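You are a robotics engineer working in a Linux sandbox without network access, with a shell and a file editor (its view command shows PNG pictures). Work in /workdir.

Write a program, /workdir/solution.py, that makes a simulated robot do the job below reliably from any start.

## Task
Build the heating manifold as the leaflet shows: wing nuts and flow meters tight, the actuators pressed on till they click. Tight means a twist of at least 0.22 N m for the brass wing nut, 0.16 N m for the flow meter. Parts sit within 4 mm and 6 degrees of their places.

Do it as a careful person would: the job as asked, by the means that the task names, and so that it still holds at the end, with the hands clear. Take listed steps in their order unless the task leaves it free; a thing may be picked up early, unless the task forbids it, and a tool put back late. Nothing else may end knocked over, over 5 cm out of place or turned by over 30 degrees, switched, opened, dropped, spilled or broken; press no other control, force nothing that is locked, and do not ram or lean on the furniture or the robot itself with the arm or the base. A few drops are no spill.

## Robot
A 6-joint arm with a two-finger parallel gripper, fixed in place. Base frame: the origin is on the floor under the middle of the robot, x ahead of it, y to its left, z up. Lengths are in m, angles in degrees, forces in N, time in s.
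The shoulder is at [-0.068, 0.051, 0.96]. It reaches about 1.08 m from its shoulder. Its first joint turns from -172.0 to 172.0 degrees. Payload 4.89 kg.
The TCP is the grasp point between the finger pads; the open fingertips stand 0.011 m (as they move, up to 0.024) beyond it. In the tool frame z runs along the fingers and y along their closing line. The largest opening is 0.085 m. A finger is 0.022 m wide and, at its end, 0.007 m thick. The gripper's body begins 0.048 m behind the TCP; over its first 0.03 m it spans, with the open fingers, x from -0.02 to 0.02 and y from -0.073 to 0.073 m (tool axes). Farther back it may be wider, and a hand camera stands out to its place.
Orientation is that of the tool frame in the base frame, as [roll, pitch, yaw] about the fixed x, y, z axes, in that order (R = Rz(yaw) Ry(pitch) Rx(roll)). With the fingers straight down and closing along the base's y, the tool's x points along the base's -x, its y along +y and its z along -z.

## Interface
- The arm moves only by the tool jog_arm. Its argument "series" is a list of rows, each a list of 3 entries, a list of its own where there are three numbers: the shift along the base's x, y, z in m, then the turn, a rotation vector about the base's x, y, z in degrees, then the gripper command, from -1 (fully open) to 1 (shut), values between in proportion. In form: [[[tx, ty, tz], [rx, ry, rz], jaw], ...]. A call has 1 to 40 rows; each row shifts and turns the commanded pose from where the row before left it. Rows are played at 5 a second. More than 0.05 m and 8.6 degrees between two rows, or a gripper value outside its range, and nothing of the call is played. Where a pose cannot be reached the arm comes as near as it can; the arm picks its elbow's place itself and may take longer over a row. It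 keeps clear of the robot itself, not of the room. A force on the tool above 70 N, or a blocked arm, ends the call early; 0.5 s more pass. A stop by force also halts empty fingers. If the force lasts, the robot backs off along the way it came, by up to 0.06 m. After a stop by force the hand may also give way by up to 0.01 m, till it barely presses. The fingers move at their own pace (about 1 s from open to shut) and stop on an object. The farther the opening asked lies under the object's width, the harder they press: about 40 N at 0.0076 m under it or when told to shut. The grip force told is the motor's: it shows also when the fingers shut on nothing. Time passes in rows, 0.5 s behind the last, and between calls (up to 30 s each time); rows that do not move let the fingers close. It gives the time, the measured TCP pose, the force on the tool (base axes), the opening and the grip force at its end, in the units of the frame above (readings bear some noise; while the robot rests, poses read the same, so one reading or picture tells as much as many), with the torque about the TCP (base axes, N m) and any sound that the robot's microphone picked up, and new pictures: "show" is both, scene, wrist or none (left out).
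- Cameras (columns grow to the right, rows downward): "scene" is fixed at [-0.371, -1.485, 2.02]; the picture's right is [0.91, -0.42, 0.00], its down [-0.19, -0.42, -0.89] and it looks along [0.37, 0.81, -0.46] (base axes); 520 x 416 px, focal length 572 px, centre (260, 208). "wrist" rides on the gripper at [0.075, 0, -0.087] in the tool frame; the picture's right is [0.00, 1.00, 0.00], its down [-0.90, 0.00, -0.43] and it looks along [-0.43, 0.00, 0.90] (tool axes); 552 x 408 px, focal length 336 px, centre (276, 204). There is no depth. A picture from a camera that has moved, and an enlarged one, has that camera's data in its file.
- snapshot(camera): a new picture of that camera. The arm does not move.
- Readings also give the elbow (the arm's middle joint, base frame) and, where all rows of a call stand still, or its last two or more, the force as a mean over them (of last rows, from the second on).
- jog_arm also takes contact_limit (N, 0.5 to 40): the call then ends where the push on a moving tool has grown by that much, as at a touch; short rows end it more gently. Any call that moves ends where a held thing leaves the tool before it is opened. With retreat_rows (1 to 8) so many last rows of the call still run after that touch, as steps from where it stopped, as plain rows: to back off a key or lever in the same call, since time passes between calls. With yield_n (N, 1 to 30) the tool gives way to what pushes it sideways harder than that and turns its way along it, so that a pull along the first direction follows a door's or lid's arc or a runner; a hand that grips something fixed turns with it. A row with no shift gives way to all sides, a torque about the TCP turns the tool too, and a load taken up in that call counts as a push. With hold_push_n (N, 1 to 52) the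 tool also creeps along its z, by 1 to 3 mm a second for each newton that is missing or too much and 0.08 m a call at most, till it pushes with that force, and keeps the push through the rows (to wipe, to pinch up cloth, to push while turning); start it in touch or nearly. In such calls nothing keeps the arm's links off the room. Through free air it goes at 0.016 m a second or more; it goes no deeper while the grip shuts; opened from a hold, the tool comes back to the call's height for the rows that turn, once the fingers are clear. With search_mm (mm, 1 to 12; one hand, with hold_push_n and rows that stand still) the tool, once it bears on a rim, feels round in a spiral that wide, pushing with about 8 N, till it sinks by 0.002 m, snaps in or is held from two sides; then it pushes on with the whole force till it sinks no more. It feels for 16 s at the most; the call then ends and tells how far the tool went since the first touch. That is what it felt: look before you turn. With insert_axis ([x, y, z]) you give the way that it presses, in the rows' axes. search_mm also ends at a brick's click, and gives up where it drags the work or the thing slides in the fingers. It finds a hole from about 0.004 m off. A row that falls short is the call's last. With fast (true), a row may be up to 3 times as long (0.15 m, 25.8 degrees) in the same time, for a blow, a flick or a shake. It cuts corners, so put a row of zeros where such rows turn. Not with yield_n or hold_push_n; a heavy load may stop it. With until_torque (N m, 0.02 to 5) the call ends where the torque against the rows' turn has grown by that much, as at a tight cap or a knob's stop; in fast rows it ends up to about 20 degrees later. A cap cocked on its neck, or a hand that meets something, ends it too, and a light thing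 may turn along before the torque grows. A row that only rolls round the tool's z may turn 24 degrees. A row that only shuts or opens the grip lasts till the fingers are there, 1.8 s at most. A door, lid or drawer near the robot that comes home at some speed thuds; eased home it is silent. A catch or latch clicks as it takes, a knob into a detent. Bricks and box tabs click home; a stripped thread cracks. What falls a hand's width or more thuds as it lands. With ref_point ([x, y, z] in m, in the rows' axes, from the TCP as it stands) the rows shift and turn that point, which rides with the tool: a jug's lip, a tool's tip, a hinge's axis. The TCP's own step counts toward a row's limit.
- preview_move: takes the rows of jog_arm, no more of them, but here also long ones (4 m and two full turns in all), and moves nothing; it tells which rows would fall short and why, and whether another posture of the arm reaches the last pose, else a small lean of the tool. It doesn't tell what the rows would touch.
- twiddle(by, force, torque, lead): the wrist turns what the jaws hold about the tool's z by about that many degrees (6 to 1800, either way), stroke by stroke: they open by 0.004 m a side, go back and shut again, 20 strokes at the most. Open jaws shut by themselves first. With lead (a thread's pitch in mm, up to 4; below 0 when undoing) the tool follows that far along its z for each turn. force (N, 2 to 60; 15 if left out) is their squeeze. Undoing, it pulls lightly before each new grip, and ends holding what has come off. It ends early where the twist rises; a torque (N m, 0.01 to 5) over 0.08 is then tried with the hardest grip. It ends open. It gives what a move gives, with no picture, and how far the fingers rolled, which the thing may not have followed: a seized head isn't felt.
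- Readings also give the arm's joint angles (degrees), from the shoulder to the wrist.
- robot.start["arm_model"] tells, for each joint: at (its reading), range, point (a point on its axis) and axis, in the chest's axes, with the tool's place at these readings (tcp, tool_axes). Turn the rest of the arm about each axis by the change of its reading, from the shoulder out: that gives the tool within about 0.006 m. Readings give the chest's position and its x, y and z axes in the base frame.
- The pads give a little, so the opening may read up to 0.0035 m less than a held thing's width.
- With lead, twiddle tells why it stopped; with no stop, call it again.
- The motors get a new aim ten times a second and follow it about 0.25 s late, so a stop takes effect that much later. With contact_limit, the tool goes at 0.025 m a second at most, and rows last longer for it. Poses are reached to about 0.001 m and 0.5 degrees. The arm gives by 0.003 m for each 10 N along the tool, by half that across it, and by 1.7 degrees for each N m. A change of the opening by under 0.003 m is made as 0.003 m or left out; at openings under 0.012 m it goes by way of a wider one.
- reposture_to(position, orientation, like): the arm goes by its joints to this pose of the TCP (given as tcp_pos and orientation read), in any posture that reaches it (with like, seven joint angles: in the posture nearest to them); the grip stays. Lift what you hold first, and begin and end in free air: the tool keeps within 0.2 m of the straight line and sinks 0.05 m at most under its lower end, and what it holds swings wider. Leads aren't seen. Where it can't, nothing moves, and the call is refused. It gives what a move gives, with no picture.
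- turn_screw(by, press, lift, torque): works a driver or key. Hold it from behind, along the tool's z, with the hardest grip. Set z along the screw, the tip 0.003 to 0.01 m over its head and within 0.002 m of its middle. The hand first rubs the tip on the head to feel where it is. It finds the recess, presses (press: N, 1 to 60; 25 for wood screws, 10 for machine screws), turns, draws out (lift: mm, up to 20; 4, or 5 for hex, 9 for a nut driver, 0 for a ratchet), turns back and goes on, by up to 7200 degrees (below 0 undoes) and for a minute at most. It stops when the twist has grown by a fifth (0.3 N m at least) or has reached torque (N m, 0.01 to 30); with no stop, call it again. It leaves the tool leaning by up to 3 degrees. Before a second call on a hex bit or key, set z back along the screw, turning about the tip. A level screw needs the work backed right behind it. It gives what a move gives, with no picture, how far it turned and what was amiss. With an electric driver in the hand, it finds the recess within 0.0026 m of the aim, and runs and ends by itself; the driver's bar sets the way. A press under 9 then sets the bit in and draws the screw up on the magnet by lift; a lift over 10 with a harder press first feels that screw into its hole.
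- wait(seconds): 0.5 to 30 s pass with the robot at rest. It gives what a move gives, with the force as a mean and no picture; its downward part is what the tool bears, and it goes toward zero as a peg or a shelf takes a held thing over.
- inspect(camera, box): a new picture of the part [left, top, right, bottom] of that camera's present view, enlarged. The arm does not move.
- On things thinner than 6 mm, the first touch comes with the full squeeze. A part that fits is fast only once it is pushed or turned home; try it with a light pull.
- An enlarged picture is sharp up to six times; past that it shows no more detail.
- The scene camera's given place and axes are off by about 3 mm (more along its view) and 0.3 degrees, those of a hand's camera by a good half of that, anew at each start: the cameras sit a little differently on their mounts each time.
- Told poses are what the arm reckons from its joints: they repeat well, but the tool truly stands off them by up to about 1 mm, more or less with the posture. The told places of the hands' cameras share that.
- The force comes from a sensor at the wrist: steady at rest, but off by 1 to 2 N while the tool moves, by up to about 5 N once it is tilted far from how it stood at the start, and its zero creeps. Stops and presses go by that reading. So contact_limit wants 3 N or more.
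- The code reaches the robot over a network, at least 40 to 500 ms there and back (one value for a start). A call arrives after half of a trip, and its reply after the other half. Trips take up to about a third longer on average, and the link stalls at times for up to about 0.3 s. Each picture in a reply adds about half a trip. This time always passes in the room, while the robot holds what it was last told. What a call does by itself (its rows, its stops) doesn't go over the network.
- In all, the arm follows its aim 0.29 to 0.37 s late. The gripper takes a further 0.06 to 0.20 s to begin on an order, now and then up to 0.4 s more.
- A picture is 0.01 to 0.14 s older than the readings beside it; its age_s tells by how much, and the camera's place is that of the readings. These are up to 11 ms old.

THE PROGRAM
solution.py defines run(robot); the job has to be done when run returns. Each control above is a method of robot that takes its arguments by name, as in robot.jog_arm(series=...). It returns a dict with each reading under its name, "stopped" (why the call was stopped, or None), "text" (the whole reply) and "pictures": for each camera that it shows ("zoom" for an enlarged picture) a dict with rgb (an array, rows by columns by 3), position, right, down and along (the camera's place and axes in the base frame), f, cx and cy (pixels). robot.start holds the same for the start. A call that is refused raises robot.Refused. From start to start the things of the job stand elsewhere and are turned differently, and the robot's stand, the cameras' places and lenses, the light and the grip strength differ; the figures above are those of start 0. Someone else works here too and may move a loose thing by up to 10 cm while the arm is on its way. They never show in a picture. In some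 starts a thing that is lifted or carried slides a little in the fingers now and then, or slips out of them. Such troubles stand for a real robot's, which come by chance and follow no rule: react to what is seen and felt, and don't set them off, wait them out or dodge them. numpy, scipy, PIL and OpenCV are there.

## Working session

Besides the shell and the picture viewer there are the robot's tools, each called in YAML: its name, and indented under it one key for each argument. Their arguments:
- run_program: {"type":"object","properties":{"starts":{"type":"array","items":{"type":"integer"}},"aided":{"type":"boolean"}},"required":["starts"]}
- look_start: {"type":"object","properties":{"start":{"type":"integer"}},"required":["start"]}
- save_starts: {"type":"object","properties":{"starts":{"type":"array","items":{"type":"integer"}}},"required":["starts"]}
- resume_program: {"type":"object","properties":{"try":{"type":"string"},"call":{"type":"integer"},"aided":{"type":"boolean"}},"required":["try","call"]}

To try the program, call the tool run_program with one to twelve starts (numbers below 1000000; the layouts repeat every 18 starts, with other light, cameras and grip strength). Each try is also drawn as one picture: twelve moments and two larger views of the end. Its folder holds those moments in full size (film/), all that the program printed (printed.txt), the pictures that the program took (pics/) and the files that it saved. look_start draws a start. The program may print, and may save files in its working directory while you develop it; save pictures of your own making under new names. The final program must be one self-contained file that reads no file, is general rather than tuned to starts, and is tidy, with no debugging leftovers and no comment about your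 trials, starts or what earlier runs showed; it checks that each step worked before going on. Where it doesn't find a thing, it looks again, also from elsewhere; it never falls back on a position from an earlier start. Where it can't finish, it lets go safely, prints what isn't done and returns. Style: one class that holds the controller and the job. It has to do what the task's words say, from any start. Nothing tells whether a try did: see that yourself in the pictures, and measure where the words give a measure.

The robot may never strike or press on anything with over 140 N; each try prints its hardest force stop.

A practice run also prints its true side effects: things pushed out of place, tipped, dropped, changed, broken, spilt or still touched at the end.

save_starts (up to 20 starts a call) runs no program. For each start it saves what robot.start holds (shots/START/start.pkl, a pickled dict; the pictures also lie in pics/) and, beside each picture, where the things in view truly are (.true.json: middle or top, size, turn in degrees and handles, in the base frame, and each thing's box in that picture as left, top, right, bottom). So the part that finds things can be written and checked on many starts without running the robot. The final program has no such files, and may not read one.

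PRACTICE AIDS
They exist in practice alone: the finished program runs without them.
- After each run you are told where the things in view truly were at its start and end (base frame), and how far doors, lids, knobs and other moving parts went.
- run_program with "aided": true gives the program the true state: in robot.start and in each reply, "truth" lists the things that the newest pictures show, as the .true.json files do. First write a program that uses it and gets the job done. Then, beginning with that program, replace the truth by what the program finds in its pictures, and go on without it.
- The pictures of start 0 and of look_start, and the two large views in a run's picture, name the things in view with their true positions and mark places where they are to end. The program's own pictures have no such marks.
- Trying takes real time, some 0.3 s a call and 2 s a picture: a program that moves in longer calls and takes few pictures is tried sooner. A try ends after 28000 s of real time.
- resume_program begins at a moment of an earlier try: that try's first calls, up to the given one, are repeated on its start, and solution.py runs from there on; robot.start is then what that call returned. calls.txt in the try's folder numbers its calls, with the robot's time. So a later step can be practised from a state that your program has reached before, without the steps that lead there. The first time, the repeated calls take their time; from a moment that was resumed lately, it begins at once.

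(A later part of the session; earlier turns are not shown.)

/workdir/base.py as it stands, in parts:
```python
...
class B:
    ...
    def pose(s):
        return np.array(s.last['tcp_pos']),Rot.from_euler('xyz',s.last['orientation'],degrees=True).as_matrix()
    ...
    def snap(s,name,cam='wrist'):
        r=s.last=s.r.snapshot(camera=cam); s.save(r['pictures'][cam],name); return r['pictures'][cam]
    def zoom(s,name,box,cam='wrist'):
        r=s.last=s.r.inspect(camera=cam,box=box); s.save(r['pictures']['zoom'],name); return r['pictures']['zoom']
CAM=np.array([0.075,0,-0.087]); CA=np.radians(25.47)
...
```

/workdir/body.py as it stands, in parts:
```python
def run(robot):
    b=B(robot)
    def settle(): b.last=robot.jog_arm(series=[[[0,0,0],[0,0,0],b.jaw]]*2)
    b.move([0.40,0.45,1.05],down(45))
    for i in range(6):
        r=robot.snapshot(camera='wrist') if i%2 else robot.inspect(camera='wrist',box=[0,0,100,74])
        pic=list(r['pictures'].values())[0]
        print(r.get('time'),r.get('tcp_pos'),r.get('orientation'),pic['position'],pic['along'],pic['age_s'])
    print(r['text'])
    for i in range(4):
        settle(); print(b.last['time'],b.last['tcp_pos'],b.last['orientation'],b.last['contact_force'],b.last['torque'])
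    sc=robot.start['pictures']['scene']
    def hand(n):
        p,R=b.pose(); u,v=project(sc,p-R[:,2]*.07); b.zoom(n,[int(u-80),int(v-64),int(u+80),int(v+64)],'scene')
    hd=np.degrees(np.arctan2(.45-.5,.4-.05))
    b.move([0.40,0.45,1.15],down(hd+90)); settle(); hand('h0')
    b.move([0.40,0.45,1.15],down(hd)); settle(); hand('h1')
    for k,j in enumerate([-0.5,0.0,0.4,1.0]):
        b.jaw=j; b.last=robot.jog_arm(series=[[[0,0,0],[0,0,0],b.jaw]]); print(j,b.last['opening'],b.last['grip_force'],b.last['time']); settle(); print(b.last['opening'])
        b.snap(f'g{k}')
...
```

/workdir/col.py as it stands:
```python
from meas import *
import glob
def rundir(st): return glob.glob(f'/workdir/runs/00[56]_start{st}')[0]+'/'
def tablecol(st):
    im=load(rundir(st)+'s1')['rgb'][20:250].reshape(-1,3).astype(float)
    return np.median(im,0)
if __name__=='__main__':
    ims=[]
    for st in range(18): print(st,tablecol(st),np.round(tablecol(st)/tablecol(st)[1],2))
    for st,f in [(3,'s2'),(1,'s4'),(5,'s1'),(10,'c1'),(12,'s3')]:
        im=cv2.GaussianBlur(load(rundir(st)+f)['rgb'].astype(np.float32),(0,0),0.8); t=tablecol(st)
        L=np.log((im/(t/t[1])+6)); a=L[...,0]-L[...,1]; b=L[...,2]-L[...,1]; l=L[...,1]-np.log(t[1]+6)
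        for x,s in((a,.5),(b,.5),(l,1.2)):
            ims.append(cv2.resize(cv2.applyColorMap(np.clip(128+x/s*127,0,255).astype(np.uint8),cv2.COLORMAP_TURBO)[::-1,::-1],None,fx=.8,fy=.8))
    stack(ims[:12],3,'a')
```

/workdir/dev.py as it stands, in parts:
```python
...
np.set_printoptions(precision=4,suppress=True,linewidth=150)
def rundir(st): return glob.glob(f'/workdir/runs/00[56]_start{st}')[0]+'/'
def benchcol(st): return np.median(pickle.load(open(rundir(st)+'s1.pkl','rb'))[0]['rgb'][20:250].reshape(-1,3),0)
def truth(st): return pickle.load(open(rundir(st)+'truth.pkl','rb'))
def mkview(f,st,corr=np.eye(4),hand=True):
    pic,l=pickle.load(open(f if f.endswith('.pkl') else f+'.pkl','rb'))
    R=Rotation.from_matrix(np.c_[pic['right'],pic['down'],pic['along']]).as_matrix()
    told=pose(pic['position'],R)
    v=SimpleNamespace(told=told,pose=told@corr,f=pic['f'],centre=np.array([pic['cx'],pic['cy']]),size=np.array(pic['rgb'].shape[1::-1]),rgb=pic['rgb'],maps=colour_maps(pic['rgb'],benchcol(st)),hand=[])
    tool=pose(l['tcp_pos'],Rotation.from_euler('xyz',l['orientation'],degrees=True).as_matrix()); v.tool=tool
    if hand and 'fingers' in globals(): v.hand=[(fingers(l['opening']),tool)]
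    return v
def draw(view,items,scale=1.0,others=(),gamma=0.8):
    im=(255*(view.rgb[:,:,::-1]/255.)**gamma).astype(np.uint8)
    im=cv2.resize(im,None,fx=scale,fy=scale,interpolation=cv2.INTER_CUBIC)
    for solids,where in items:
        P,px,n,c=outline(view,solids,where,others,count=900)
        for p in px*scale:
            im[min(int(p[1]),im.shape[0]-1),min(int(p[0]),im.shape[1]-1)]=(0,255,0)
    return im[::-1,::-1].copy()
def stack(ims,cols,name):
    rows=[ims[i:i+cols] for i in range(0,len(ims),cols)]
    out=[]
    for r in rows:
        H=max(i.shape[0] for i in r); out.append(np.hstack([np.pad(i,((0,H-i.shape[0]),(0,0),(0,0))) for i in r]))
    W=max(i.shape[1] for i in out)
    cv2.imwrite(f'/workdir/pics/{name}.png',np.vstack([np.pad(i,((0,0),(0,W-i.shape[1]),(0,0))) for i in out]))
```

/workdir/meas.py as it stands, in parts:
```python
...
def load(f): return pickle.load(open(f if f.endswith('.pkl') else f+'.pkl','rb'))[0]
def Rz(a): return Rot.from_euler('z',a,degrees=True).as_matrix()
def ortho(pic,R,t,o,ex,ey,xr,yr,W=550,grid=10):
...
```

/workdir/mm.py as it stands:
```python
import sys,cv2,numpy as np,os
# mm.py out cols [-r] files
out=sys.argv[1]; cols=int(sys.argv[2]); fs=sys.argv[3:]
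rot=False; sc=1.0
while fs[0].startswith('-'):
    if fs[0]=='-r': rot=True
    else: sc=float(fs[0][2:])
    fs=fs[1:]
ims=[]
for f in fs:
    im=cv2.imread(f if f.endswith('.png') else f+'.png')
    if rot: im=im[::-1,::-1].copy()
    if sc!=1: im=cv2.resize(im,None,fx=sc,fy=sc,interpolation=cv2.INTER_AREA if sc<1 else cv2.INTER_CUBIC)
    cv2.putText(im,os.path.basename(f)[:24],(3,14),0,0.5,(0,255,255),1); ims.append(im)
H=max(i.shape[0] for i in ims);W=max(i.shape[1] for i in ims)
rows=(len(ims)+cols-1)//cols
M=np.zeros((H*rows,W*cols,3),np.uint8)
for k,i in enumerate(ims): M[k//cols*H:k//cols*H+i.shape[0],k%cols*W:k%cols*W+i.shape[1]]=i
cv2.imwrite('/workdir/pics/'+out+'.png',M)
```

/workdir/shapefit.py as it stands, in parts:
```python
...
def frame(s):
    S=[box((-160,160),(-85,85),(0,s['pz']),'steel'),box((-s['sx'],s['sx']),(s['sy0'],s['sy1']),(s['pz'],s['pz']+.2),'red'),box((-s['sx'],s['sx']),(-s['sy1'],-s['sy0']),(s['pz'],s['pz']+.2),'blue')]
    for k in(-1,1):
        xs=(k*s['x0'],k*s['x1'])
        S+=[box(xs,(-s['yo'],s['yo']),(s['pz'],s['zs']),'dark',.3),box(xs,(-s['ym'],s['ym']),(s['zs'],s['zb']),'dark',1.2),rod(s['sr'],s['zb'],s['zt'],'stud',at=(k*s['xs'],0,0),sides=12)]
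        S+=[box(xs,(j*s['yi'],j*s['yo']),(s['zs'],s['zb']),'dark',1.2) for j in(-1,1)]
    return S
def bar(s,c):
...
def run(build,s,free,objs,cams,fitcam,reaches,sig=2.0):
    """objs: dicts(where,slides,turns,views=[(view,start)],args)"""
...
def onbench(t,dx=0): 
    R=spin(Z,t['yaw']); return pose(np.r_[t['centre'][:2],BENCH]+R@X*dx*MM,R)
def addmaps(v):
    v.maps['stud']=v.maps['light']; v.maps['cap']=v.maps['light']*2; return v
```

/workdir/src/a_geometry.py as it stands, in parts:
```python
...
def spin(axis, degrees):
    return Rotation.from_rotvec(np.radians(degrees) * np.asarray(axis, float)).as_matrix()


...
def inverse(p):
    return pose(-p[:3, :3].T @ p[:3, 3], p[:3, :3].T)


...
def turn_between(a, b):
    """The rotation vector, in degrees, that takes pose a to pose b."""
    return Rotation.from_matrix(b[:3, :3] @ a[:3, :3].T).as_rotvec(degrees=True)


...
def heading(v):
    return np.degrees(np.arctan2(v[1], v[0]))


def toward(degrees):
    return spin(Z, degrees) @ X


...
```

run_program:
  starts: [1]

```text
start 1: the program crashed; ended at 11 s after 14 calls; force stops 0; side effects: none; picture: runs/007_start1/film.png
truly, at the start (base frame, m): manifold frame middle [0.589, 0.505, 0.785], turned -44.0 degrees; flow bar middle [0.427, 0.361, 0.78], turned -45.0 degrees; return bar middle [0.482, 0.416, 0.78], turned -45.0 degrees; bar clamp middle [0.981, 0.418, 0.75], turned 48.0 degrees; bar clamp middle [0.596, 0.132, 0.75], turned -135.0 degrees; lock ring middle [0.401, 0.884, 0.747], turned -110.0 degrees; lock ring middle [0.499, 0.75, 0.747], turned -92.0 degrees; lock ring middle [0.319, 0.632, 0.747], turned 65.0 degrees; lock ring middle [0.242, 0.627, 0.747], turned 178.0 degrees; brass wing nut middle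 [0.703, 0.156, 0.748], turned 64.0 degrees; brass wing nut middle [0.769, 0.508, 0.748], turned -23.0 degrees; flow meter middle [0.426, 0.787, 0.752], turned -83.0 degrees; valve actuator middle [0.629, 0.206, 0.761], turned -117.0 degrees; flow meter middle [0.277, 0.545, 0.752], turned 1.0 degrees; valve actuator middle [0.743, 0.327, 0.761], turned 44.0 degrees; flow meter middle [0.183, 0.68, 0.752], turned 49.0 degrees
truly, at the end (base frame, m): manifold frame middle [0.589, 0.505, 0.785], turned -44.0 degrees; flow bar middle [0.427, 0.361, 0.78], turned -45.0 degrees; return bar middle [0.482, 0.416, 0.78], turned -45.0 degrees; bar clamp middle [0.981, 0.418, 0.75], turned 48.0 degrees; bar clamp middle [0.596, 0.132, 0.75], turned -135.0 degrees; lock ring middle [0.401, 0.884, 0.747], turned -110.0 degrees; lock ring middle [0.499, 0.75, 0.747], turned -92.0 degrees; lock ring middle [0.319, 0.632, 0.747], turned 65.0 degrees; lock ring middle [0.242, 0.627, 0.747], turned 178.0 degrees; brass wing nut middle [0.703, 0.156, 0.748], turned 64.0 degrees; brass wing nut middle [0.769, 0.508, 0.748], turned -23.0 degrees; flow meter middle [0.426, 0.787, 0.752], turned -83.0 degrees; valve actuator middle [0.629, 0.206, 0.761], turned -117.0 degrees; flow meter middle [0.277, 0.545, 0.752], turned 1.0 degrees; valve actuator middle [0.743, 0.327, 0.761], turned 44.0 degrees; flow meter middle [0.183, 0.68, 0.752], turned 49.0 degrees
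None None None [0.3465 0.3981 1.1369] [ 0.3072  0.3043 -0.9017] 0.084
None None None [0.3464 0.3981 1.1368] [ 0.3075  0.3042 -0.9016] 0.084
None None None [0.3463 0.3981 1.1369] [ 0.3078  0.3043 -0.9015] 0.084
None None None [0.3463 0.3981 1.1369] [ 0.3078  0.3043 -0.9015] 0.084
None None None [0.3463 0.3981 1.1369] [ 0.3079  0.3043 -0.9015] 0.084
None None None [0.3463 0.3981 1.1369] [ 0.3079  0.3043 -0.9015] 0.084
taken
4.0 [0.4001, 0.4504, 1.0503] [-179.9, 0.2, -135.1] [0.5, 0.2, -0.3] [-0.03, 0.05, 0.01]
5.2 [0.4001, 0.4504, 1.0503] [-179.9, 0.2, -135.1] [1.1, 0.2, -0.1] [-0.02, 0.14, 0.01]
6.3 [0.4001, 0.4504, 1.0503] [-179.9, 0.2, -135.1] [0.4, 0.4, -0.1] [-0.04, 0.03, 0.0]
7.5 [0.4001, 0.4504, 1.0503] [-179.9, 0.2, -135.1] [1.0, 0.1, -0.2] [-0.01, 0.12, 0.01]
Traceback (most recent call last):
  File "solution.py", line 89, in run
    b.move([0.40,0.45,1.15],down(hd)); settle(); hand('h1')
    ~~~~~~^^^^^^^^^^^^^^^^^^^^^^^^^^^
  File "solution.py", line 18, in move
    rows=s.rows(p,R,jaw,step,turn)
  File "solution.py", line 11, in rows
    p0,R0=s.pose()
          ~~~~~~^^
  File "solution.py", line 9, in pose
    return np.array(s.last['tcp_pos']),Rot.from_euler('xyz',s.last['orientation'],degrees=True).as_matrix()
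                    ~~~~~~^^^^^^^^^^^
KeyError: 'tcp_pos'
```

```bash
cd /workdir; python3 - <<'E'
s=open('base.py').read()
s=s.replace("r=s.last=s.r.snapshot","r=s.r.snapshot").replace("r=s.last=s.r.inspect","r=s.r.inspect")
open('base.py','w').write(s)
s=open('body.py').read()
a=s.index("    for i in range(6):"); b=s.index("    sc=robot.start")
open('body.py','w').write(s[:a]+s[b:])
E
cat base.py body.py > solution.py
```

```text
(no output)
```

run_program:
  starts: [1]

```text
start 1: the program ran to its end; ended at 202 s after 147 calls; force stops 0; side effects: none; picture: runs/008_start1/film.png
truly, at the start (base frame, m): manifold frame middle [0.589, 0.505, 0.785], turned -44.0 degrees; flow bar middle [0.427, 0.361, 0.78], turned -45.0 degrees; return bar middle [0.482, 0.416, 0.78], turned -45.0 degrees; bar clamp middle [0.981, 0.418, 0.75], turned 48.0 degrees; bar clamp middle [0.596, 0.132, 0.75], turned -135.0 degrees; lock ring middle [0.401, 0.884, 0.747], turned -110.0 degrees; lock ring middle [0.499, 0.75, 0.747], turned -92.0 degrees; lock ring middle [0.319, 0.632, 0.747], turned 65.0 degrees; lock ring middle [0.242, 0.627, 0.747], turned 178.0 degrees; brass wing nut middle [0.703, 0.156, 0.748], turned 64.0 degrees; brass wing nut middle [0.769, 0.508, 0.748], turned -23.0 degrees; flow meter middle [0.426, 0.787, 0.752], turned -83.0 degrees; valve actuator middle [0.629, 0.206, 0.761], turned -117.0 degrees; flow meter middle [0.277, 0.545, 0.752], turned 1.0 degrees; valve actuator middle [0.743, 0.327, 0.761], turned 44.0 degrees; flow meter middle [0.183, 0.68, 0.752], turned 49.0 degrees
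truly, at the end (base frame, m): manifold frame middle [0.589, 0.505, 0.785], turned -44.0 degrees; flow bar middle [0.427, 0.361, 0.78], turned -45.0 degrees; return bar middle [0.482, 0.416, 0.78], turned -45.0 degrees; bar clamp middle [0.981, 0.418, 0.75], turned 48.0 degrees; bar clamp middle [0.596, 0.132, 0.75], turned -135.0 degrees; lock ring middle [0.401, 0.884, 0.747], turned -110.0 degrees; lock ring middle [0.499, 0.75, 0.747], turned -92.0 degrees; lock ring middle [0.319, 0.632, 0.747], turned 65.0 degrees; lock ring middle [0.242, 0.627, 0.747], turned 178.0 degrees; brass wing nut middle [0.703, 0.156, 0.748], turned 64.0 degrees; flow meter middle [0.426, 0.787, 0.752], turned -83.0 degrees; valve actuator middle [0.629, 0.206, 0.761], turned -117.0 degrees; flow meter middle [0.277, 0.545, 0.752], turned 1.0 degrees; valve actuator middle [0.743, 0.327, 0.761], turned 44.0 degrees; flow meter middle [0.183, 0.68, 0.752], turned 49.0 degrees; valve actuator middle [0.888, 0.251, 0.761], turned -50.0 degrees
-0.5 0.0644 0.1 11.0
0.0644
0.0 0.0424 0.1 13.6
0.0424
0.4 0.0252 0.1 16.3
0.0252
1.0 0.0 27.8 18.9
0.0
```

```bash
cd /workdir/runs/008_start1; ls *.png | tr '\n' ' '; python3 ../../mm.py a 3 h0 h1 h3 g0 g2 g3; cd ../..; python3 - <<'E'
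from dev import *
for f in sorted(glob.glob('runs/008_start1/[FB]?.pkl'))+sorted(glob.glob('runs/008_start1/[cnh]*[0-2].pkl'))[:9]:
    if '/h' in f and 'holder' not in f: continue
    v=mkview(f,1); m=inverse(v.tool)@v.told
    print(f[-10:],v.tool[:3,3],m[:3,3]*1e3,(v.tool[:3,:3]@(m[:3,3]-[.075,0,-.087]))*1e3,np.round(Rotation.from_matrix(m[:3,:3]).as_euler('xyz',degrees=True),2))
E
```

```text
B0.png B1.png B2.png B3.png B4.png B5.png B6.png F0.png F1.png F2.png F3.png F4.png F5.png F6.png F6z.png F7.png F7z.png F8.png F8z.png F9.png F9z.png act0.png act1.png act2.png cam.png clamp0.png clamp1.png clamp2.png film.png g0.png g1.png g2.png g3.png g4.png h0.png h1.png h2.png h3.png holder0.png holder1.png holder2.png meter0.png meter1.png meter2.png nut0.png nut1.png nut2.png ring0.png ring1.png ring2.png rt1/B0.pkl [0.3811 0.2937 1.0115] [ 74.6159   0.6263 -86.8143] [-0.1526  0.7326 -0.1194] [-25.44   0.03  90.01]
rt1/B1.pkl [0.5358 0.3054 0.9879] [ 74.3537  -0.4476 -86.7571] [-0.1585  0.7959 -0.136 ] [-25.52   0.04  90.02]
rt1/B2.pkl [0.3935 0.4487 0.9862] [ 75.8368   0.2229 -87.2244] [-0.4526  0.7674  0.0806] [-25.48  -0.05  89.98]
rt1/B3.pkl [0.4945 0.2653 0.9083] [ 74.8052   0.9445 -86.8313] [-0.5018  0.8327 -0.115 ] [-25.52   0.04  90.02]
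rt1/B4.pkl [0.3364 0.4176 0.9085] [ 74.6128   0.6237 -87.1499] [-0.2023  0.6787  0.2449] [-25.43   0.01  90.03]
rt1/B5.pkl [0.2911 0.5048 0.9031] [ 75.519    0.6798 -86.9705] [-0.2198  0.8026 -0.1996] [-25.47  -0.04  89.96]
rt1/B6.pkl [0.5834 0.2204 0.903 ] [ 74.1995  -0.0224 -86.5521] [-0.2862  0.8588 -0.1502] [-25.47   0.01  90.03]
rt1/F0.pkl [0.5404 0.4565 0.9706] [ 74.7688   0.8578 -86.7574] [-0.4385  0.7728 -0.2421] [-25.46   0.03  90.  ]
rt1/F1.pkl [0.4792 0.396  0.9578] [ 75.0559   0.632  -86.8947] [-0.4607  0.4322 -0.121 ] [-25.47   0.04  89.95]
rt1/F2.pkl [0.5968 0.5123 0.9805] [ 74.412    0.6753 -86.9513] [-0.1013  0.8569 -0.2443] [-25.43   0.01  89.98]
rt1/F3.pkl [0.6374 0.4559 0.9695] [ 74.2093  -0.2909 -86.7199] [-0.351   0.7685 -0.2731] [-25.46  -0.02  89.98]
rt1/F4.pkl [0.5404 0.5532 0.971 ] [ 75.9507   0.3099 -86.8404] [-0.4511  0.8897 -0.1739] [-25.53   0.01  89.97]
rt1/F5.pkl [0.612  0.5696 0.9702] [ 75.8107  -0.2938 -87.1664] [-0.0004  0.8638  0.1583] [-25.53   0.02  90.  ]
rt1/F6.pkl [0.6715 0.3964 0.8709] [ 74.5002   0.8485 -87.0929] [-0.2454  0.9536  0.094 ] [-25.46   0.    90.  ]
rt1/F7.pkl [0.6441 0.4546 0.8781] [ 75.6019   0.5906 -86.9985] [ 0.005   0.8289 -0.1552] [-25.47   0.02  90.01]
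rt1/F8.pkl [0.477  0.5833 0.871 ] [ 74.7138   0.5461 -86.891 ] [-0.1806  0.5902 -0.1056] [-25.44   0.04  90.  ]
rt1/F9.pkl [0.5353 0.5571 0.8784] [ 74.5136  -0.3888 -86.4744] [-0.1533  0.7014 -0.3854] [-25.49  -0.01  90.02]
clamp0.pkl [0.5567 0.1787 0.8899] [ 75.5868   0.1643 -86.9134] [-0.2374  0.538  -0.1818] [-25.45   0.04  89.99]
clamp1.pkl [0.5327 0.0956 0.8831] [ 74.753    0.9983 -86.8747] [-0.2603  1.0013 -0.0547] [-25.46   0.01  89.96]
clamp2.pkl [0.6087 0.0958 0.8969] [ 73.9686  -0.2864 -87.0603] [-0.0871  1.0667  0.0629] [-25.49   0.05  89.99]
older0.pkl [0.3154 0.8104 0.8902] [ 76.1323   0.2489 -87.0735] [-0.5301  1.0271 -0.1162] [-25.46  -0.04  89.94]
older1.pkl [0.2907 0.7282 0.8837] [ 74.7929   0.9696 -86.5885] [-0.2188  0.991  -0.3498] [-25.44  -0.03  90.02]
older2.pkl [0.367  0.7279 0.8969] [ 74.3508   0.1676 -86.9521] [-0.3826  0.551  -0.0422] [-25.45  -0.01  90.05]
```

View /workdir/pics/a.png

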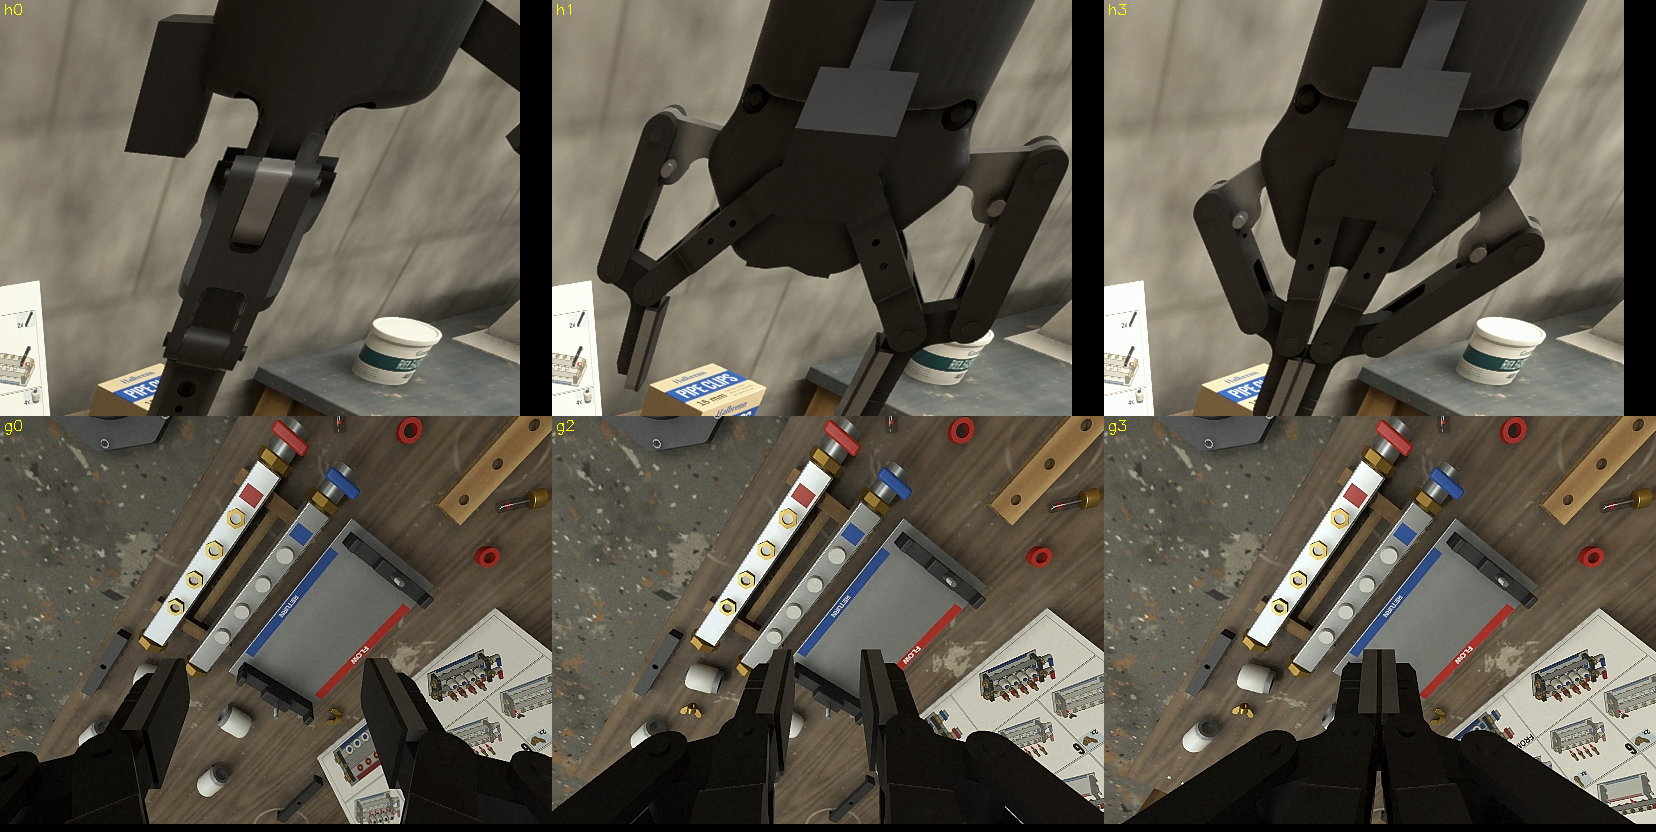

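```bash
cd /workdir; python3 - <<'E'
s=open('dev.py').read()
s=s.replace("    if hand and","    if '/00' not in f or '/008' in f:\n        Rt=R@MOUNT[:3,:3].T; v.tool=tool=pose(tool[:3,3],Rt); v.told=tool@MOUNT; v.pose=v.told@corr\n    if hand and")
s=s.replace("def rundir","if 'MOUNT' not in globals(): MOUNT=pose((0.075,0,-0.087),Rotation.from_euler('xz',(-25.47,90),degrees=True).as_matrix())\ndef rundir")
open('dev.py','w').write(s)
E
cat > sf2.py <<'E'
from shapefit import *
s=dict(pz=6,sx=110,sy0=68,sy1=83,x0=125,x1=145,yo=74,yi=64,ym=26,zs=33,zb=51,sr=4,zt=89,xs=135)
cams={1:np.eye(4)}; d='runs/008_start1/'
t=[t for t in truth(1) if t['name']=='manifold frame'][0]
objs=[dict(where=onbench(t),slides=[X*3,Y*3],turns=[Z],views=[(addmaps(mkview(f,1)),1) for f in sorted(glob.glob(d+'F*.pkl'))])]
def stripes(s): return [x if x.colour in('red','blue') else SimpleNamespace(**{**vars(x),'colour':'x'}) for x in frame(s)]
run(stripes,s,['pz','sx','sy0','sy1'],objs,cams,True,[4,3,2,1.5,1.0])
rep=lambda: print(cams[1][:3,3]*1e3,Rotation.from_matrix(cams[1][:3,:3]).as_rotvec(degrees=True),objs[0]['where'][:3,3],heading(objs[0]['where'][:3,0]).round(2))
rep()
run(frame,s,list(s),objs,cams,True,[3,2,1.5,1.0,.7]); rep()
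W=objs[0]['where']
for v,_ in objs[0]['views']:
    w,sup=fit([v],frame(s),W,[X*3,Y*3],[Z],reaches=(2,1,.7)); print((w[:3,3]-W[:3,3])*1e3,turn_between(W,w)[2].round(2),round(sup,2))
ims=[draw(v,[(frame(s),W)]) for v,_ in objs[0]['views'][-7::2]][:3]
pickle.dump(cams,open('cams1.pkl','wb'))
b=dict(L=146,w=18,zt=53,zb=17,qx0=-117,qx1=-99,qy=10.5,nr=24,n0=146,n1=160,nph=22.5,er=10,e1=168,hx0=-192,hx1=-177,hy=22,hz0=62,hz1=76,pitch=50,pr=12.7,pt=61,ph=6.5,ar=12,at=61)
objs=[]
for nm,c in(('flow bar','red'),('return bar','blue')):
    t=[t for t in truth(1) if t['name']==nm][0]
    objs.append(dict(where=onbench(t,16),slides=[X*3,Y*3],turns=[Z],args=(c,),views=[(addmaps(mkview(f,1)),1) for f in sorted(glob.glob(d+'B*.pkl'))]))
for o,p in zip(objs,objs[::-1]): o['others']=[(bar(b,p['args'][0]),p['where'])]
run(bar,b,[k for k in b if k not in('L','w','nph','ph')],objs,cams,False,[4,3,3,2,2,1.5,1.0,.7])
for o in objs: print(o['where'][:3,3],heading(o['where'][:3,0]).round(2))
for v,_ in objs[0]['views']: v.maps['steel']=v.maps['grey']; v.maps['bore']=v.maps['dark']
ims+=[draw(v,[(bar(b,o['args'][0]),o['where']) for o in objs]) for v,_ in objs[0]['views'][1:]]
stack(ims,3,'a')
E
time python3 sf2.py
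```

```text
4 res mm 0.928 
3 res mm 0.255 
2 res mm 0.235 
1.5 res mm 0.22 
1.0 res mm 0.212 {'pz': 7.44, 'sx': 109.64, 'sy0': 67.53, 'sy1': 82.74}
[0.1341 1.31   2.7759] [0.0445 0.0318 0.129 ] [0.5888 0.5049 0.74  ] -44.4
3 res mm 0.242 
2 res mm 0.208 
1.5 res mm 0.194 
1.0 res mm 0.187 
0.7 res mm 0.181 {'pz': 7.14, 'sx': 109.61, 'sy0': 67.39, 'sy1': 82.57, 'x0': 125.2, 'x1': 144.97, 'yo': 73.62, 'yi': 64.25, 'ym': 25.84, 'zs': 33.6, 'zb': 51.78, 'sr': 3.96, 'zt': 87.82, 'xs': 135.07}
[0.2467 1.1195 3.5914] [0.0379 0.0032 0.1193] [0.5889 0.5049 0.74  ] -44.41
[ 0.1728 -0.1815  0.    ] -0.03 0.9
[0.0504 0.2869 0.    ] 0.01 0.94
[-0.0862  0.1186  0.    ] -0.01 0.93
[0.1301 0.0331 0.    ] 0.03 0.94
[ 0.0546 -0.0068  0.    ] 0.02 0.9
[-0.0428 -0.2164  0.    ] -0.03 0.87
[-0.1079 -0.0675  0.    ] 0.07 0.97
[-0.1245 -0.1516  0.    ] 0.0 0.93
[-0.0711  0.0051  0.    ] 0.06 0.89
[-0.0073  0.0067  0.    ] -0.01 0.75
[-0.0455  0.0272  0.    ] -0.0 0.99
[-0.0132 -0.0285  0.    ] 0.03 0.97
[-0.1349  0.0287  0.    ] -0.04 0.91
[-0.1091 -0.0094  0.    ] -0.05 0.82
4 res mm 2.134 
3 res mm 1.032 
3 res mm 0.654 
2 res mm 0.557 
2 res mm 0.524 
1.5 res mm 0.493 
1.0 res mm 0.502 
0.7 res mm 0.493 {'zt': 56.07, 'zb': 18.25, 'qx0': -117.86, 'qx1': -98.54, 'qy': 11.65, 'nr': 21.34, 'n0': 147.97, 'n1': 162.31, 'er': 7.2, 'e1': 166.12, 'hx0': -191.27, 'hx1': -178.69, 'hy': 22.46, 'hz0': 64.56, 'hz1': 76.48, 'pitch': 49.99, 'pr': 11.55, 'pt': 64.75, 'ar': 11.09, 'at': 63.4}
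[0.4396 0.3489 0.74  ] -45.0
[0.4947 0.4036 0.74  ] -45.04
real	0m17.992s
user	0m17.607s
sys	0m0.207s
```

View /workdir/pics/a.png

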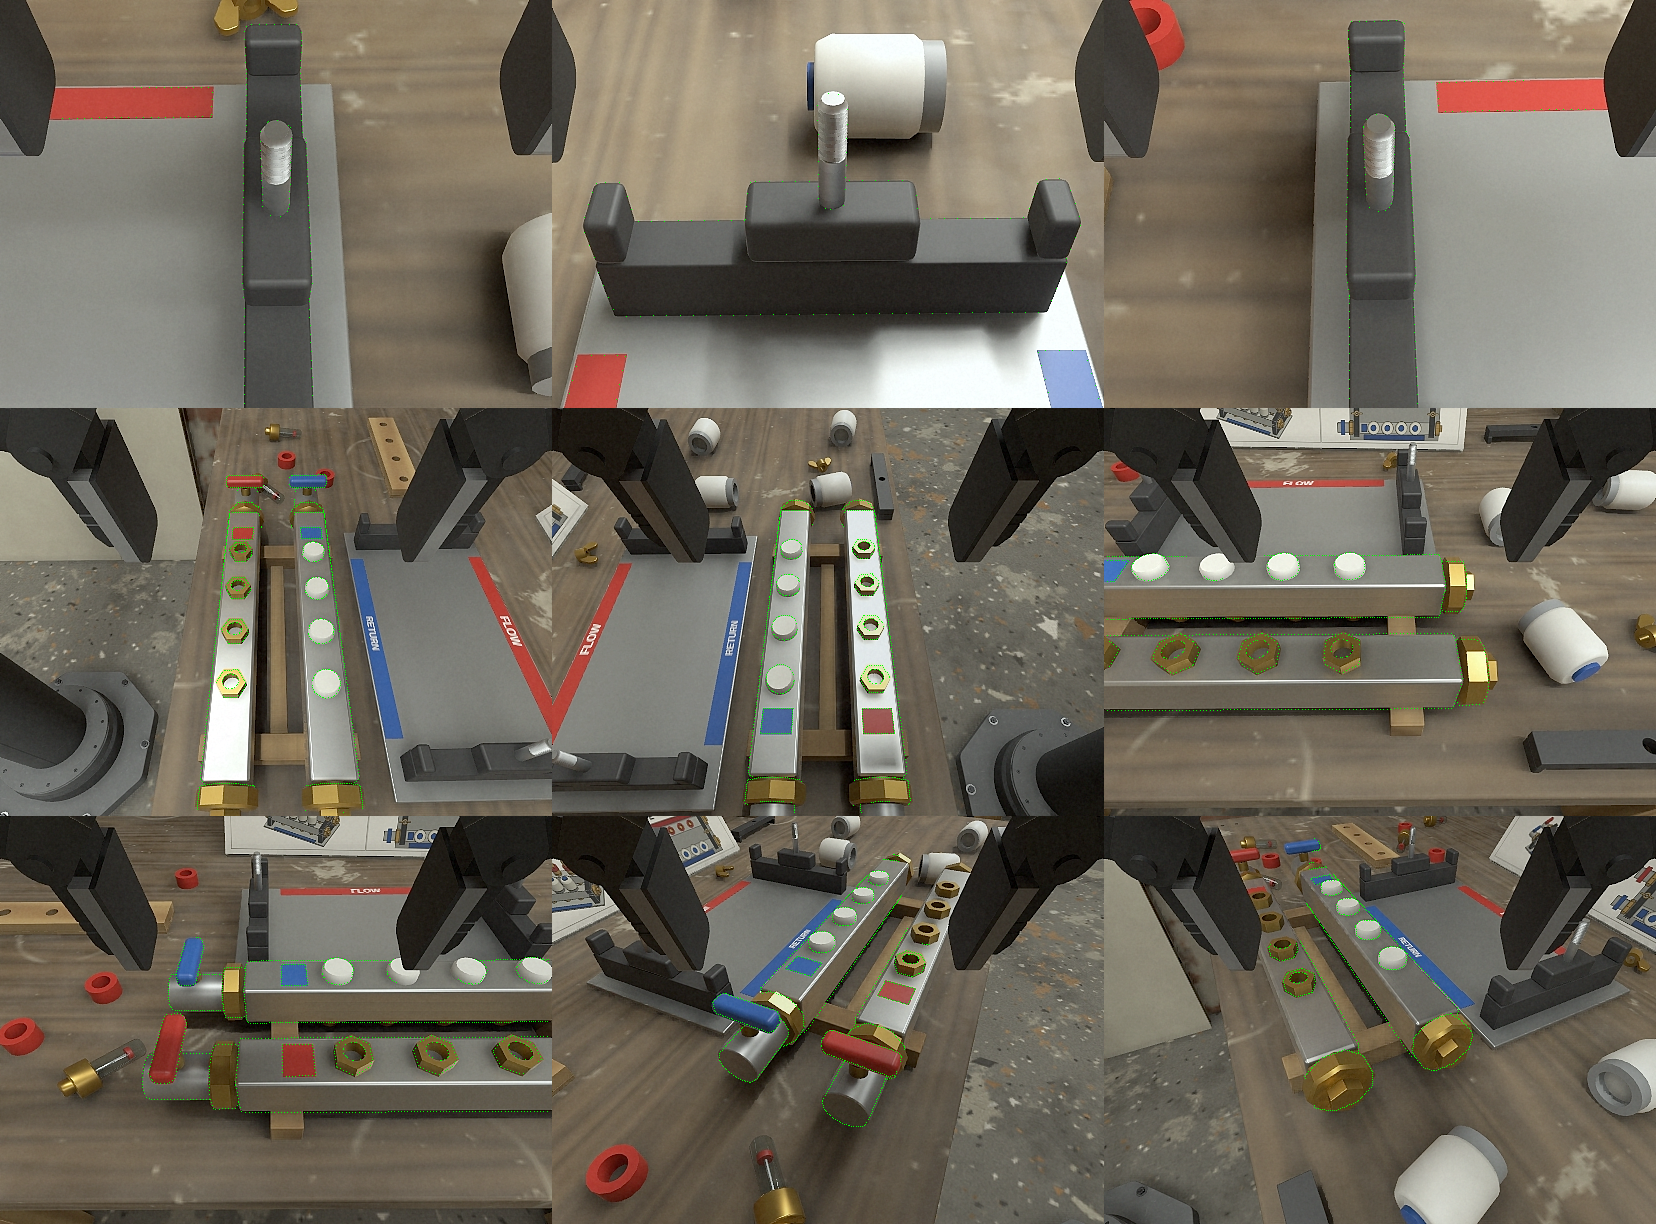

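```bash
cd /workdir; cat > sf3.py <<'E'
from shapefit import *
cams=pickle.load(open('cams1.pkl','rb')); d='runs/008_start1/'
b=dict(L=148,w=17.5,zt=56,zb=20,qx0=-118,qx1=-98.5,qy=11.6,nr=23,n0=148,n1=162,nph=0,er=9,e1=170,hx0=-191,hx1=-179,hy=22.5,hz0=65,hz1=76,pitch=50,pr=11.6,pt=64.7,ph=6.5,ar=11,at=63.4)
objs=[]
for nm,c in(('flow bar','red'),('return bar','blue')):
    t=[t for t in truth(1) if t['name']==nm][0]
    objs.append(dict(where=onbench(t,17.5),slides=[X*3,Y*3],turns=[Z],args=(c,),views=[(addmaps(mkview(f,1)),1) for f in sorted(glob.glob(d+'B*.pkl'))]))
for o,p in zip(objs,objs[::-1]): o['others']=[(bar(b,p['args'][0]),p['where'])]
run(bar,b,[k for k in b if k not in('L','w','nph','ph')],objs,cams,False,[3,2,2,1.5,1.0,.7])
def lying(c,yaw,h,zc,el=0,nutlike=False):
    a=toward(yaw)*np.cos(np.radians(el))+Z*np.sin(np.radians(el)); x=toward(yaw+90)
    R=np.c_[x,np.cross(a,x),a]; return pose(np.r_[c[:2],BENCH+h*MM]-a*zc*MM,R)
ims=[]
def go(nm,build,s,where,slides,turns,fixed=(),reaches=[3,2,1.5,1,.7,.5,.4]):
    o=dict(where=where,slides=slides,turns=turns,views=[(mkview(f,1),1) for f in sorted(glob.glob(d+nm+'?.pkl'))])
    print(nm); run(build,s,[k for k in s if k not in fixed],[o],cams,False,reaches,sig=1.0)
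    w=o['where']; print(w[:3,3],w[:3,2],w[:3,0])
    ims.extend(draw(v,[(build(s),w)],0.75) for v,_ in o['views'][:2])
F=[X*3,Y*3,Z*1.0]
s=dict(br=8.5,bh=11.2,t=1.8)
for i,(r,z) in enumerate([(7,3.5),(10.5,4),(19.3,14.5),(19,19),(17,22.3),(14,23),(11,22),(6.5,11.5)]): s['r%d'%i]=r; s['z%d'%i]=z
w=lying(np.array([.703,.156]),64-90,8.5,11.5); go('nut',nut,s,w,F,[Z*3,w[:3,2]*3])
w=lying(np.array([.743,.327]),44,21.5,28); go('act',act,dict(cr=19.5,ch=9,r0=19.5,r=21.5,z1=12,z2=47,r3=18.5,z3=53,r4=16,z4=54,kr=10,kh=56),w,F,[Z*3,w[:3,2]*10])
w=lying(np.array([.277,.545]),1,11.5,32,-8); go('meter',meter,dict(sr=6,sc=1,z0=8,r=13,c=.8,z1=24,dr=5.3,d0=50,d1=54),w,F,[Z*3,w[:3,2]*10,w[:3,0]*2])
go('ring',ring,dict(r=14.5,h=15),pose((.319,.632,BENCH),spin(Z,65)),F[:2],[Z*10])
go('clamp',clamp,dict(w=10,L=71,z0=8,z1=20,hr=5,f=64),pose((.596,.132,BENCH),spin(Z,-135)),F[:2],[Z])
go('holder',holder,dict(L=107.5,w=22.5,h=15,hr=6.5,p=55),pose((.354,.764,BENCH),spin(Z,-45)),F[:2],[Z])
stack(ims,4,'a')
E
python3 sf3.py | grep -v ' $'
```

```text
0.7 res mm 0.473 {'zt': 56.06, 'zb': 18.49, 'qx0': -117.83, 'qx1': -98.52, 'qy': 11.65, 'nr': 21.85, 'n0': 148.22, 'n1': 161.69, 'er': 10.3, 'e1': 170.85, 'hx0': -191.24, 'hx1': -178.65, 'hy': 22.46, 'hz0': 64.52, 'hz1': 76.46, 'pitch': 49.99, 'pr': 11.58, 'pt': 64.75, 'ar': 11.08, 'at': 63.37}
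nut
0.4 res mm 0.046 {'br': 8.32, 'bh': 11.05, 't': 1.74, 'r0': 7.16, 'z0': 2.51, 'r1': 11.97, 'z1': 4.19, 'r2': 19.3, 'z2': 14.03, 'r3': 18.59, 'z3': 20.16, 'r4': 17.05, 'z4': 21.96, 'r5': 14.26, 'z5': 22.54, 'r6': 10.5, 'z6': 21.44, 'r7': 6.49, 'z7': 11.51}
[0.6929 0.1605 0.7487] [ 0.898 -0.44   0.   ] [ 0.44   0.898 -0.005]
act
0.4 res mm 0.089 {'cr': 19.07, 'ch': 8.81, 'r0': 18.84, 'r': 21.45, 'z1': 11.83, 'z2': 46.02, 'r3': 18.3, 'z3': 52.02, 'r4': 17.38, 'z4': 52.7, 'kr': 9.65, 'kh': 56.01}
[0.7227 0.3071 0.7615] [ 0.7162  0.6979 -0.0001] [-0.6977  0.716  -0.0253]
meter
0.4 res mm 0.085 {'sr': 5.94, 'sc': 1.05, 'z0': 8.5, 'r': 12.39, 'c': -0.52, 'z1': 23.22, 'dr': 4.93, 'd0': 50.25, 'd1': 53.88}
[0.2451 0.5446 0.7561] [ 0.9903  0.021  -0.1373] [-0.0215  0.9998 -0.0026]
ring
0.4 res mm 0.079 {'r': 14.48, 'h': 15.22}
[0.3187 0.6317 0.74  ] [0. 0. 1.] [0.4144 0.9101 0.    ]
clamp
0.4 res mm 0.141 {'w': 9.47, 'L': 70.53, 'z0': 10.52, 'z1': 19.77, 'hr': 4.89, 'f': 64.95}
[0.5963 0.1317 0.74  ] [0. 0. 1.] [-0.7034 -0.7108  0.    ]
holder
0.4 res mm 0.3 {'L': 107.92, 'w': 22.74, 'h': 14.62, 'hr': 6.61, 'p': 55.02}
[0.354  0.7643 0.74  ] [0. 0. 1.] [ 0.7072 -0.707   0.    ]
```

View /workdir/pics/a.png

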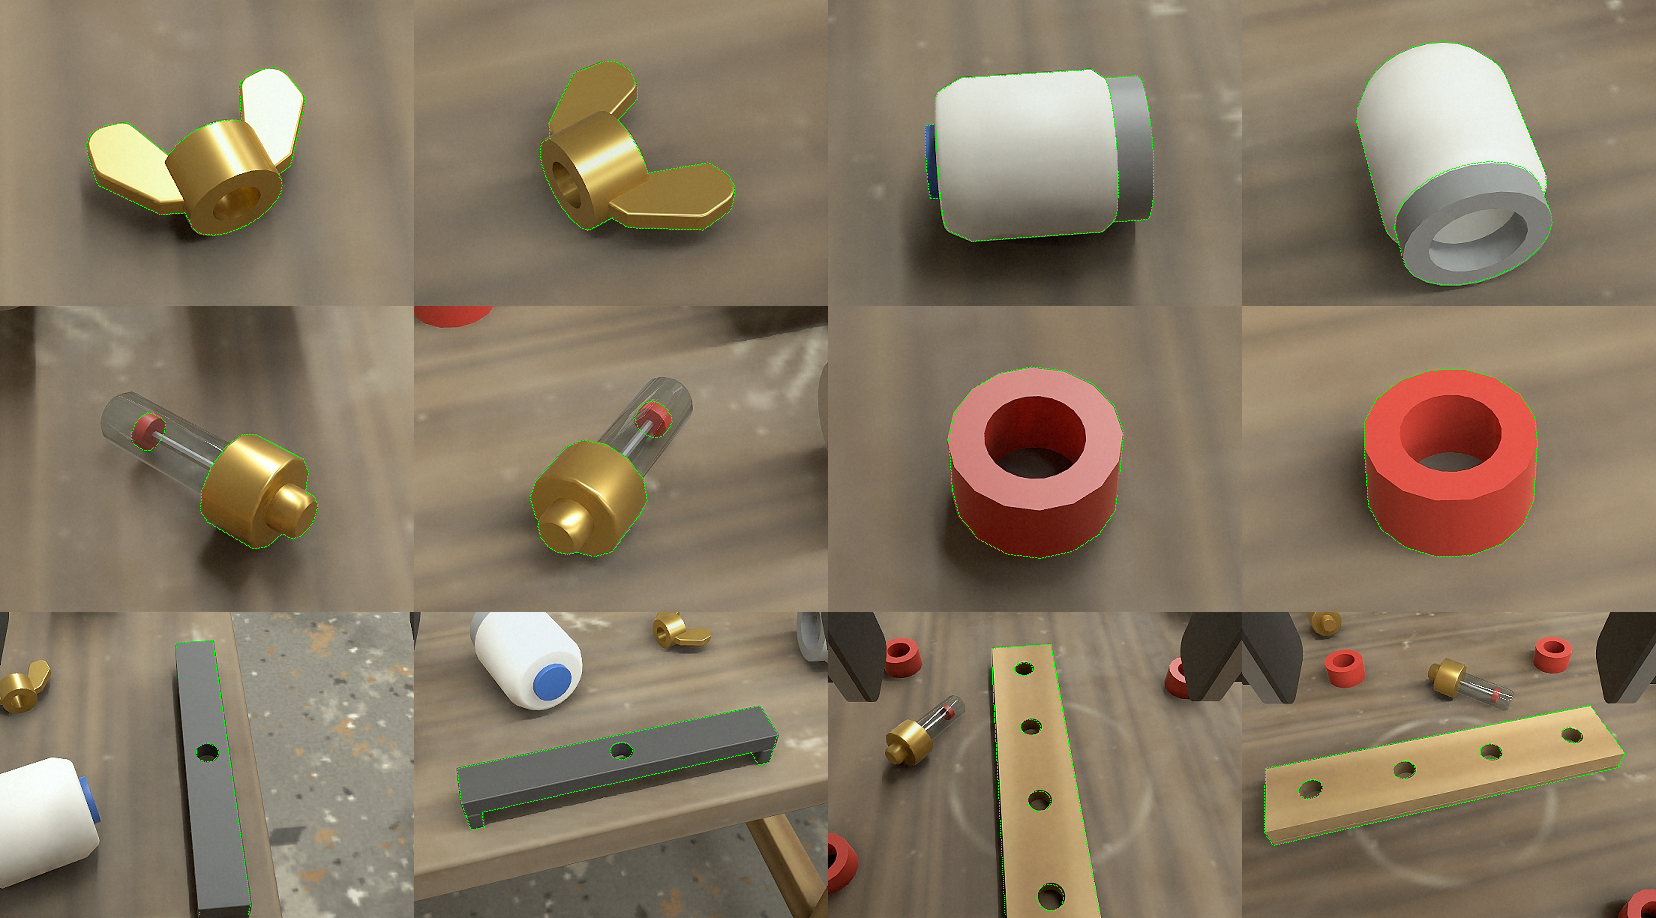

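```bash
cd /workdir
python3 - <<'E'
import sys; sys.path.insert(0,'/workdir')
from meas import *
X,Y,Z=np.eye(3); ims=[]
for f,ex,o in(('h0',X,[0,0,0]),('h1',Y,[12,0,0]),('h2',Y,[12,0,0]),('h3',Y,[12,0,0])):
    pic,l=pickle.load(open(f'/workdir/runs/008_start1/{f}.pkl','rb'))
    R=Rot.from_euler('xyz',l['orientation'],degrees=True).as_matrix()
    ims.append(ortho(pic,R,np.array(l['tcp_pos']),o,ex,-Z,(-90,110) if f=='h0' else (-100,100),(-30,150),500))
for st in(9,16):
    s=pickle.load(open(f'/workdir/shots/{st}/start.pkl','rb'))
    R=Rot.from_euler('xyz',s['orientation'],degrees=True).as_matrix()
    ims.append(ortho(s['pictures']['scene'],R,np.array(s['tcp_pos']),[0,0,0],X,-Z,(-90,130),(-30,170),500))
stack(ims,3,'a')
E
```

```text
(no output)
```

View /workdir/pics/a.png

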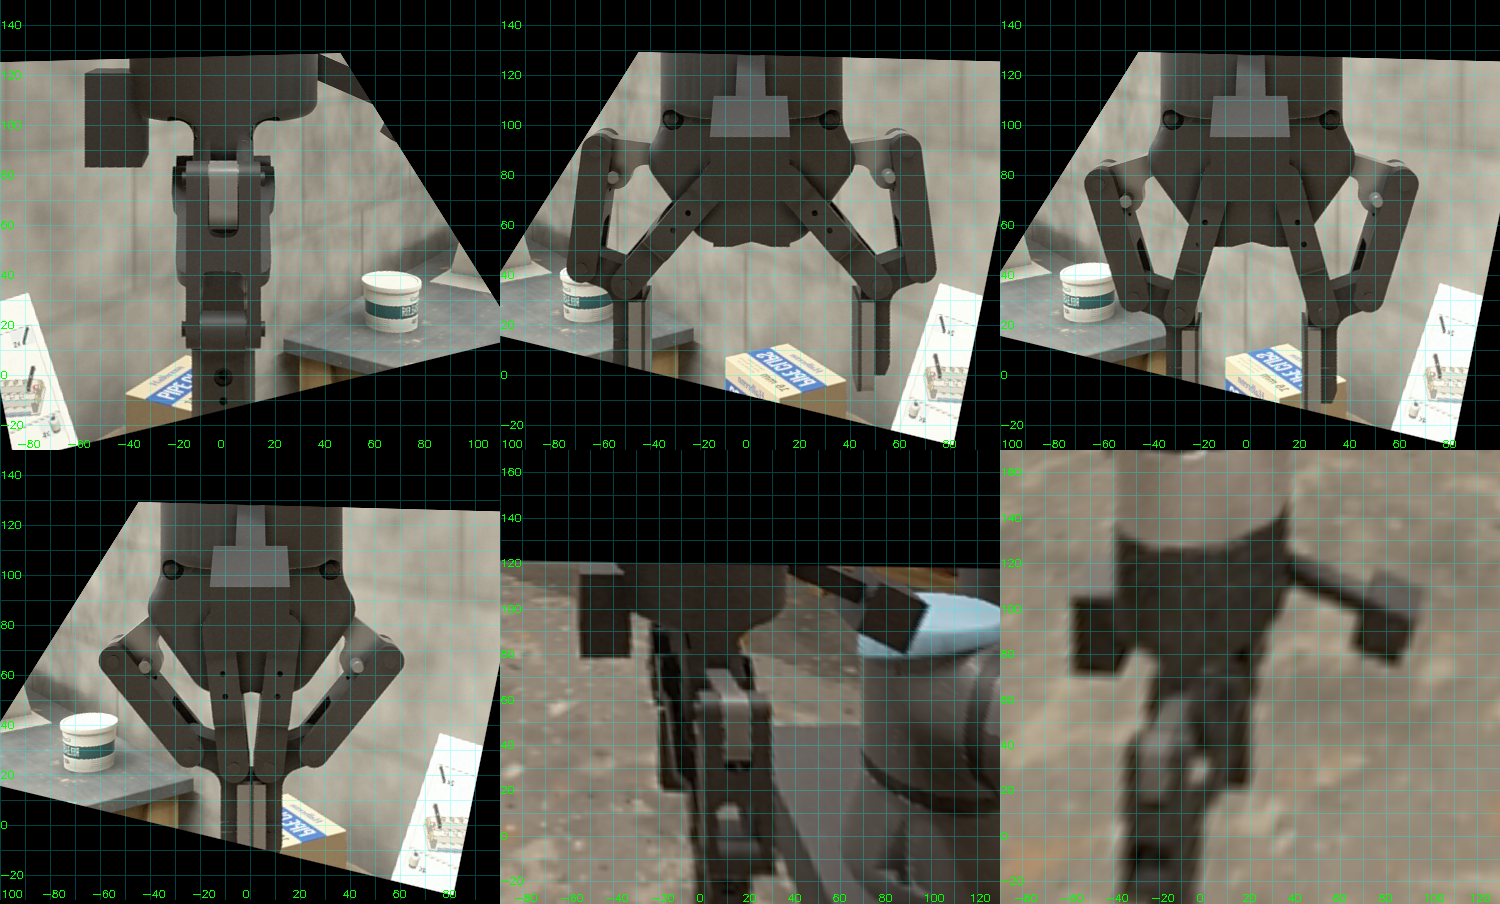

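```bash
cd /workdir; python3 - <<'E'
import sys; sys.path.insert(0,'/workdir')
from meas import *
from col import rundir
X,Y,Z=np.eye(3); ims=[]
st=13; t=[t for t in pickle.load(open(rundir(st)+'truth.pkl','rb')) if 'leaf' in t['name']][0]
c=np.array(t['centre']); c[2]=.74; R=Rz(t['yaw'])
e=np.array([0,np.sin(np.radians(27)),np.cos(np.radians(27))])
for f in('s2','s3'): ims.append(ortho(load(rundir(st)+f),R,c,[0,-96,0],X,e,(-260,260),(-60,310),520,20))
ims.append(ortho(load(rundir(st)+'s4'),R,c,[0,0,0],X,Y,(100,600),(-200,250),520,20))
for st,f in((1,'s4'),(1,'s3'),(3,'s4')):
    t=[t for t in pickle.load(open(rundir(st)+'truth.pkl','rb')) if 'frame' in t['name']][0]; c=np.array(t['centre']); c[2]=.74
    ims.append(ortho(load(rundir(st)+f),Rz(-45),c,[0,0,0 if f=='s4' else 80],X,Y,(200,650),(100,450),520,20))
stack(ims,3,'a')
E
```

```text
(no output)
```

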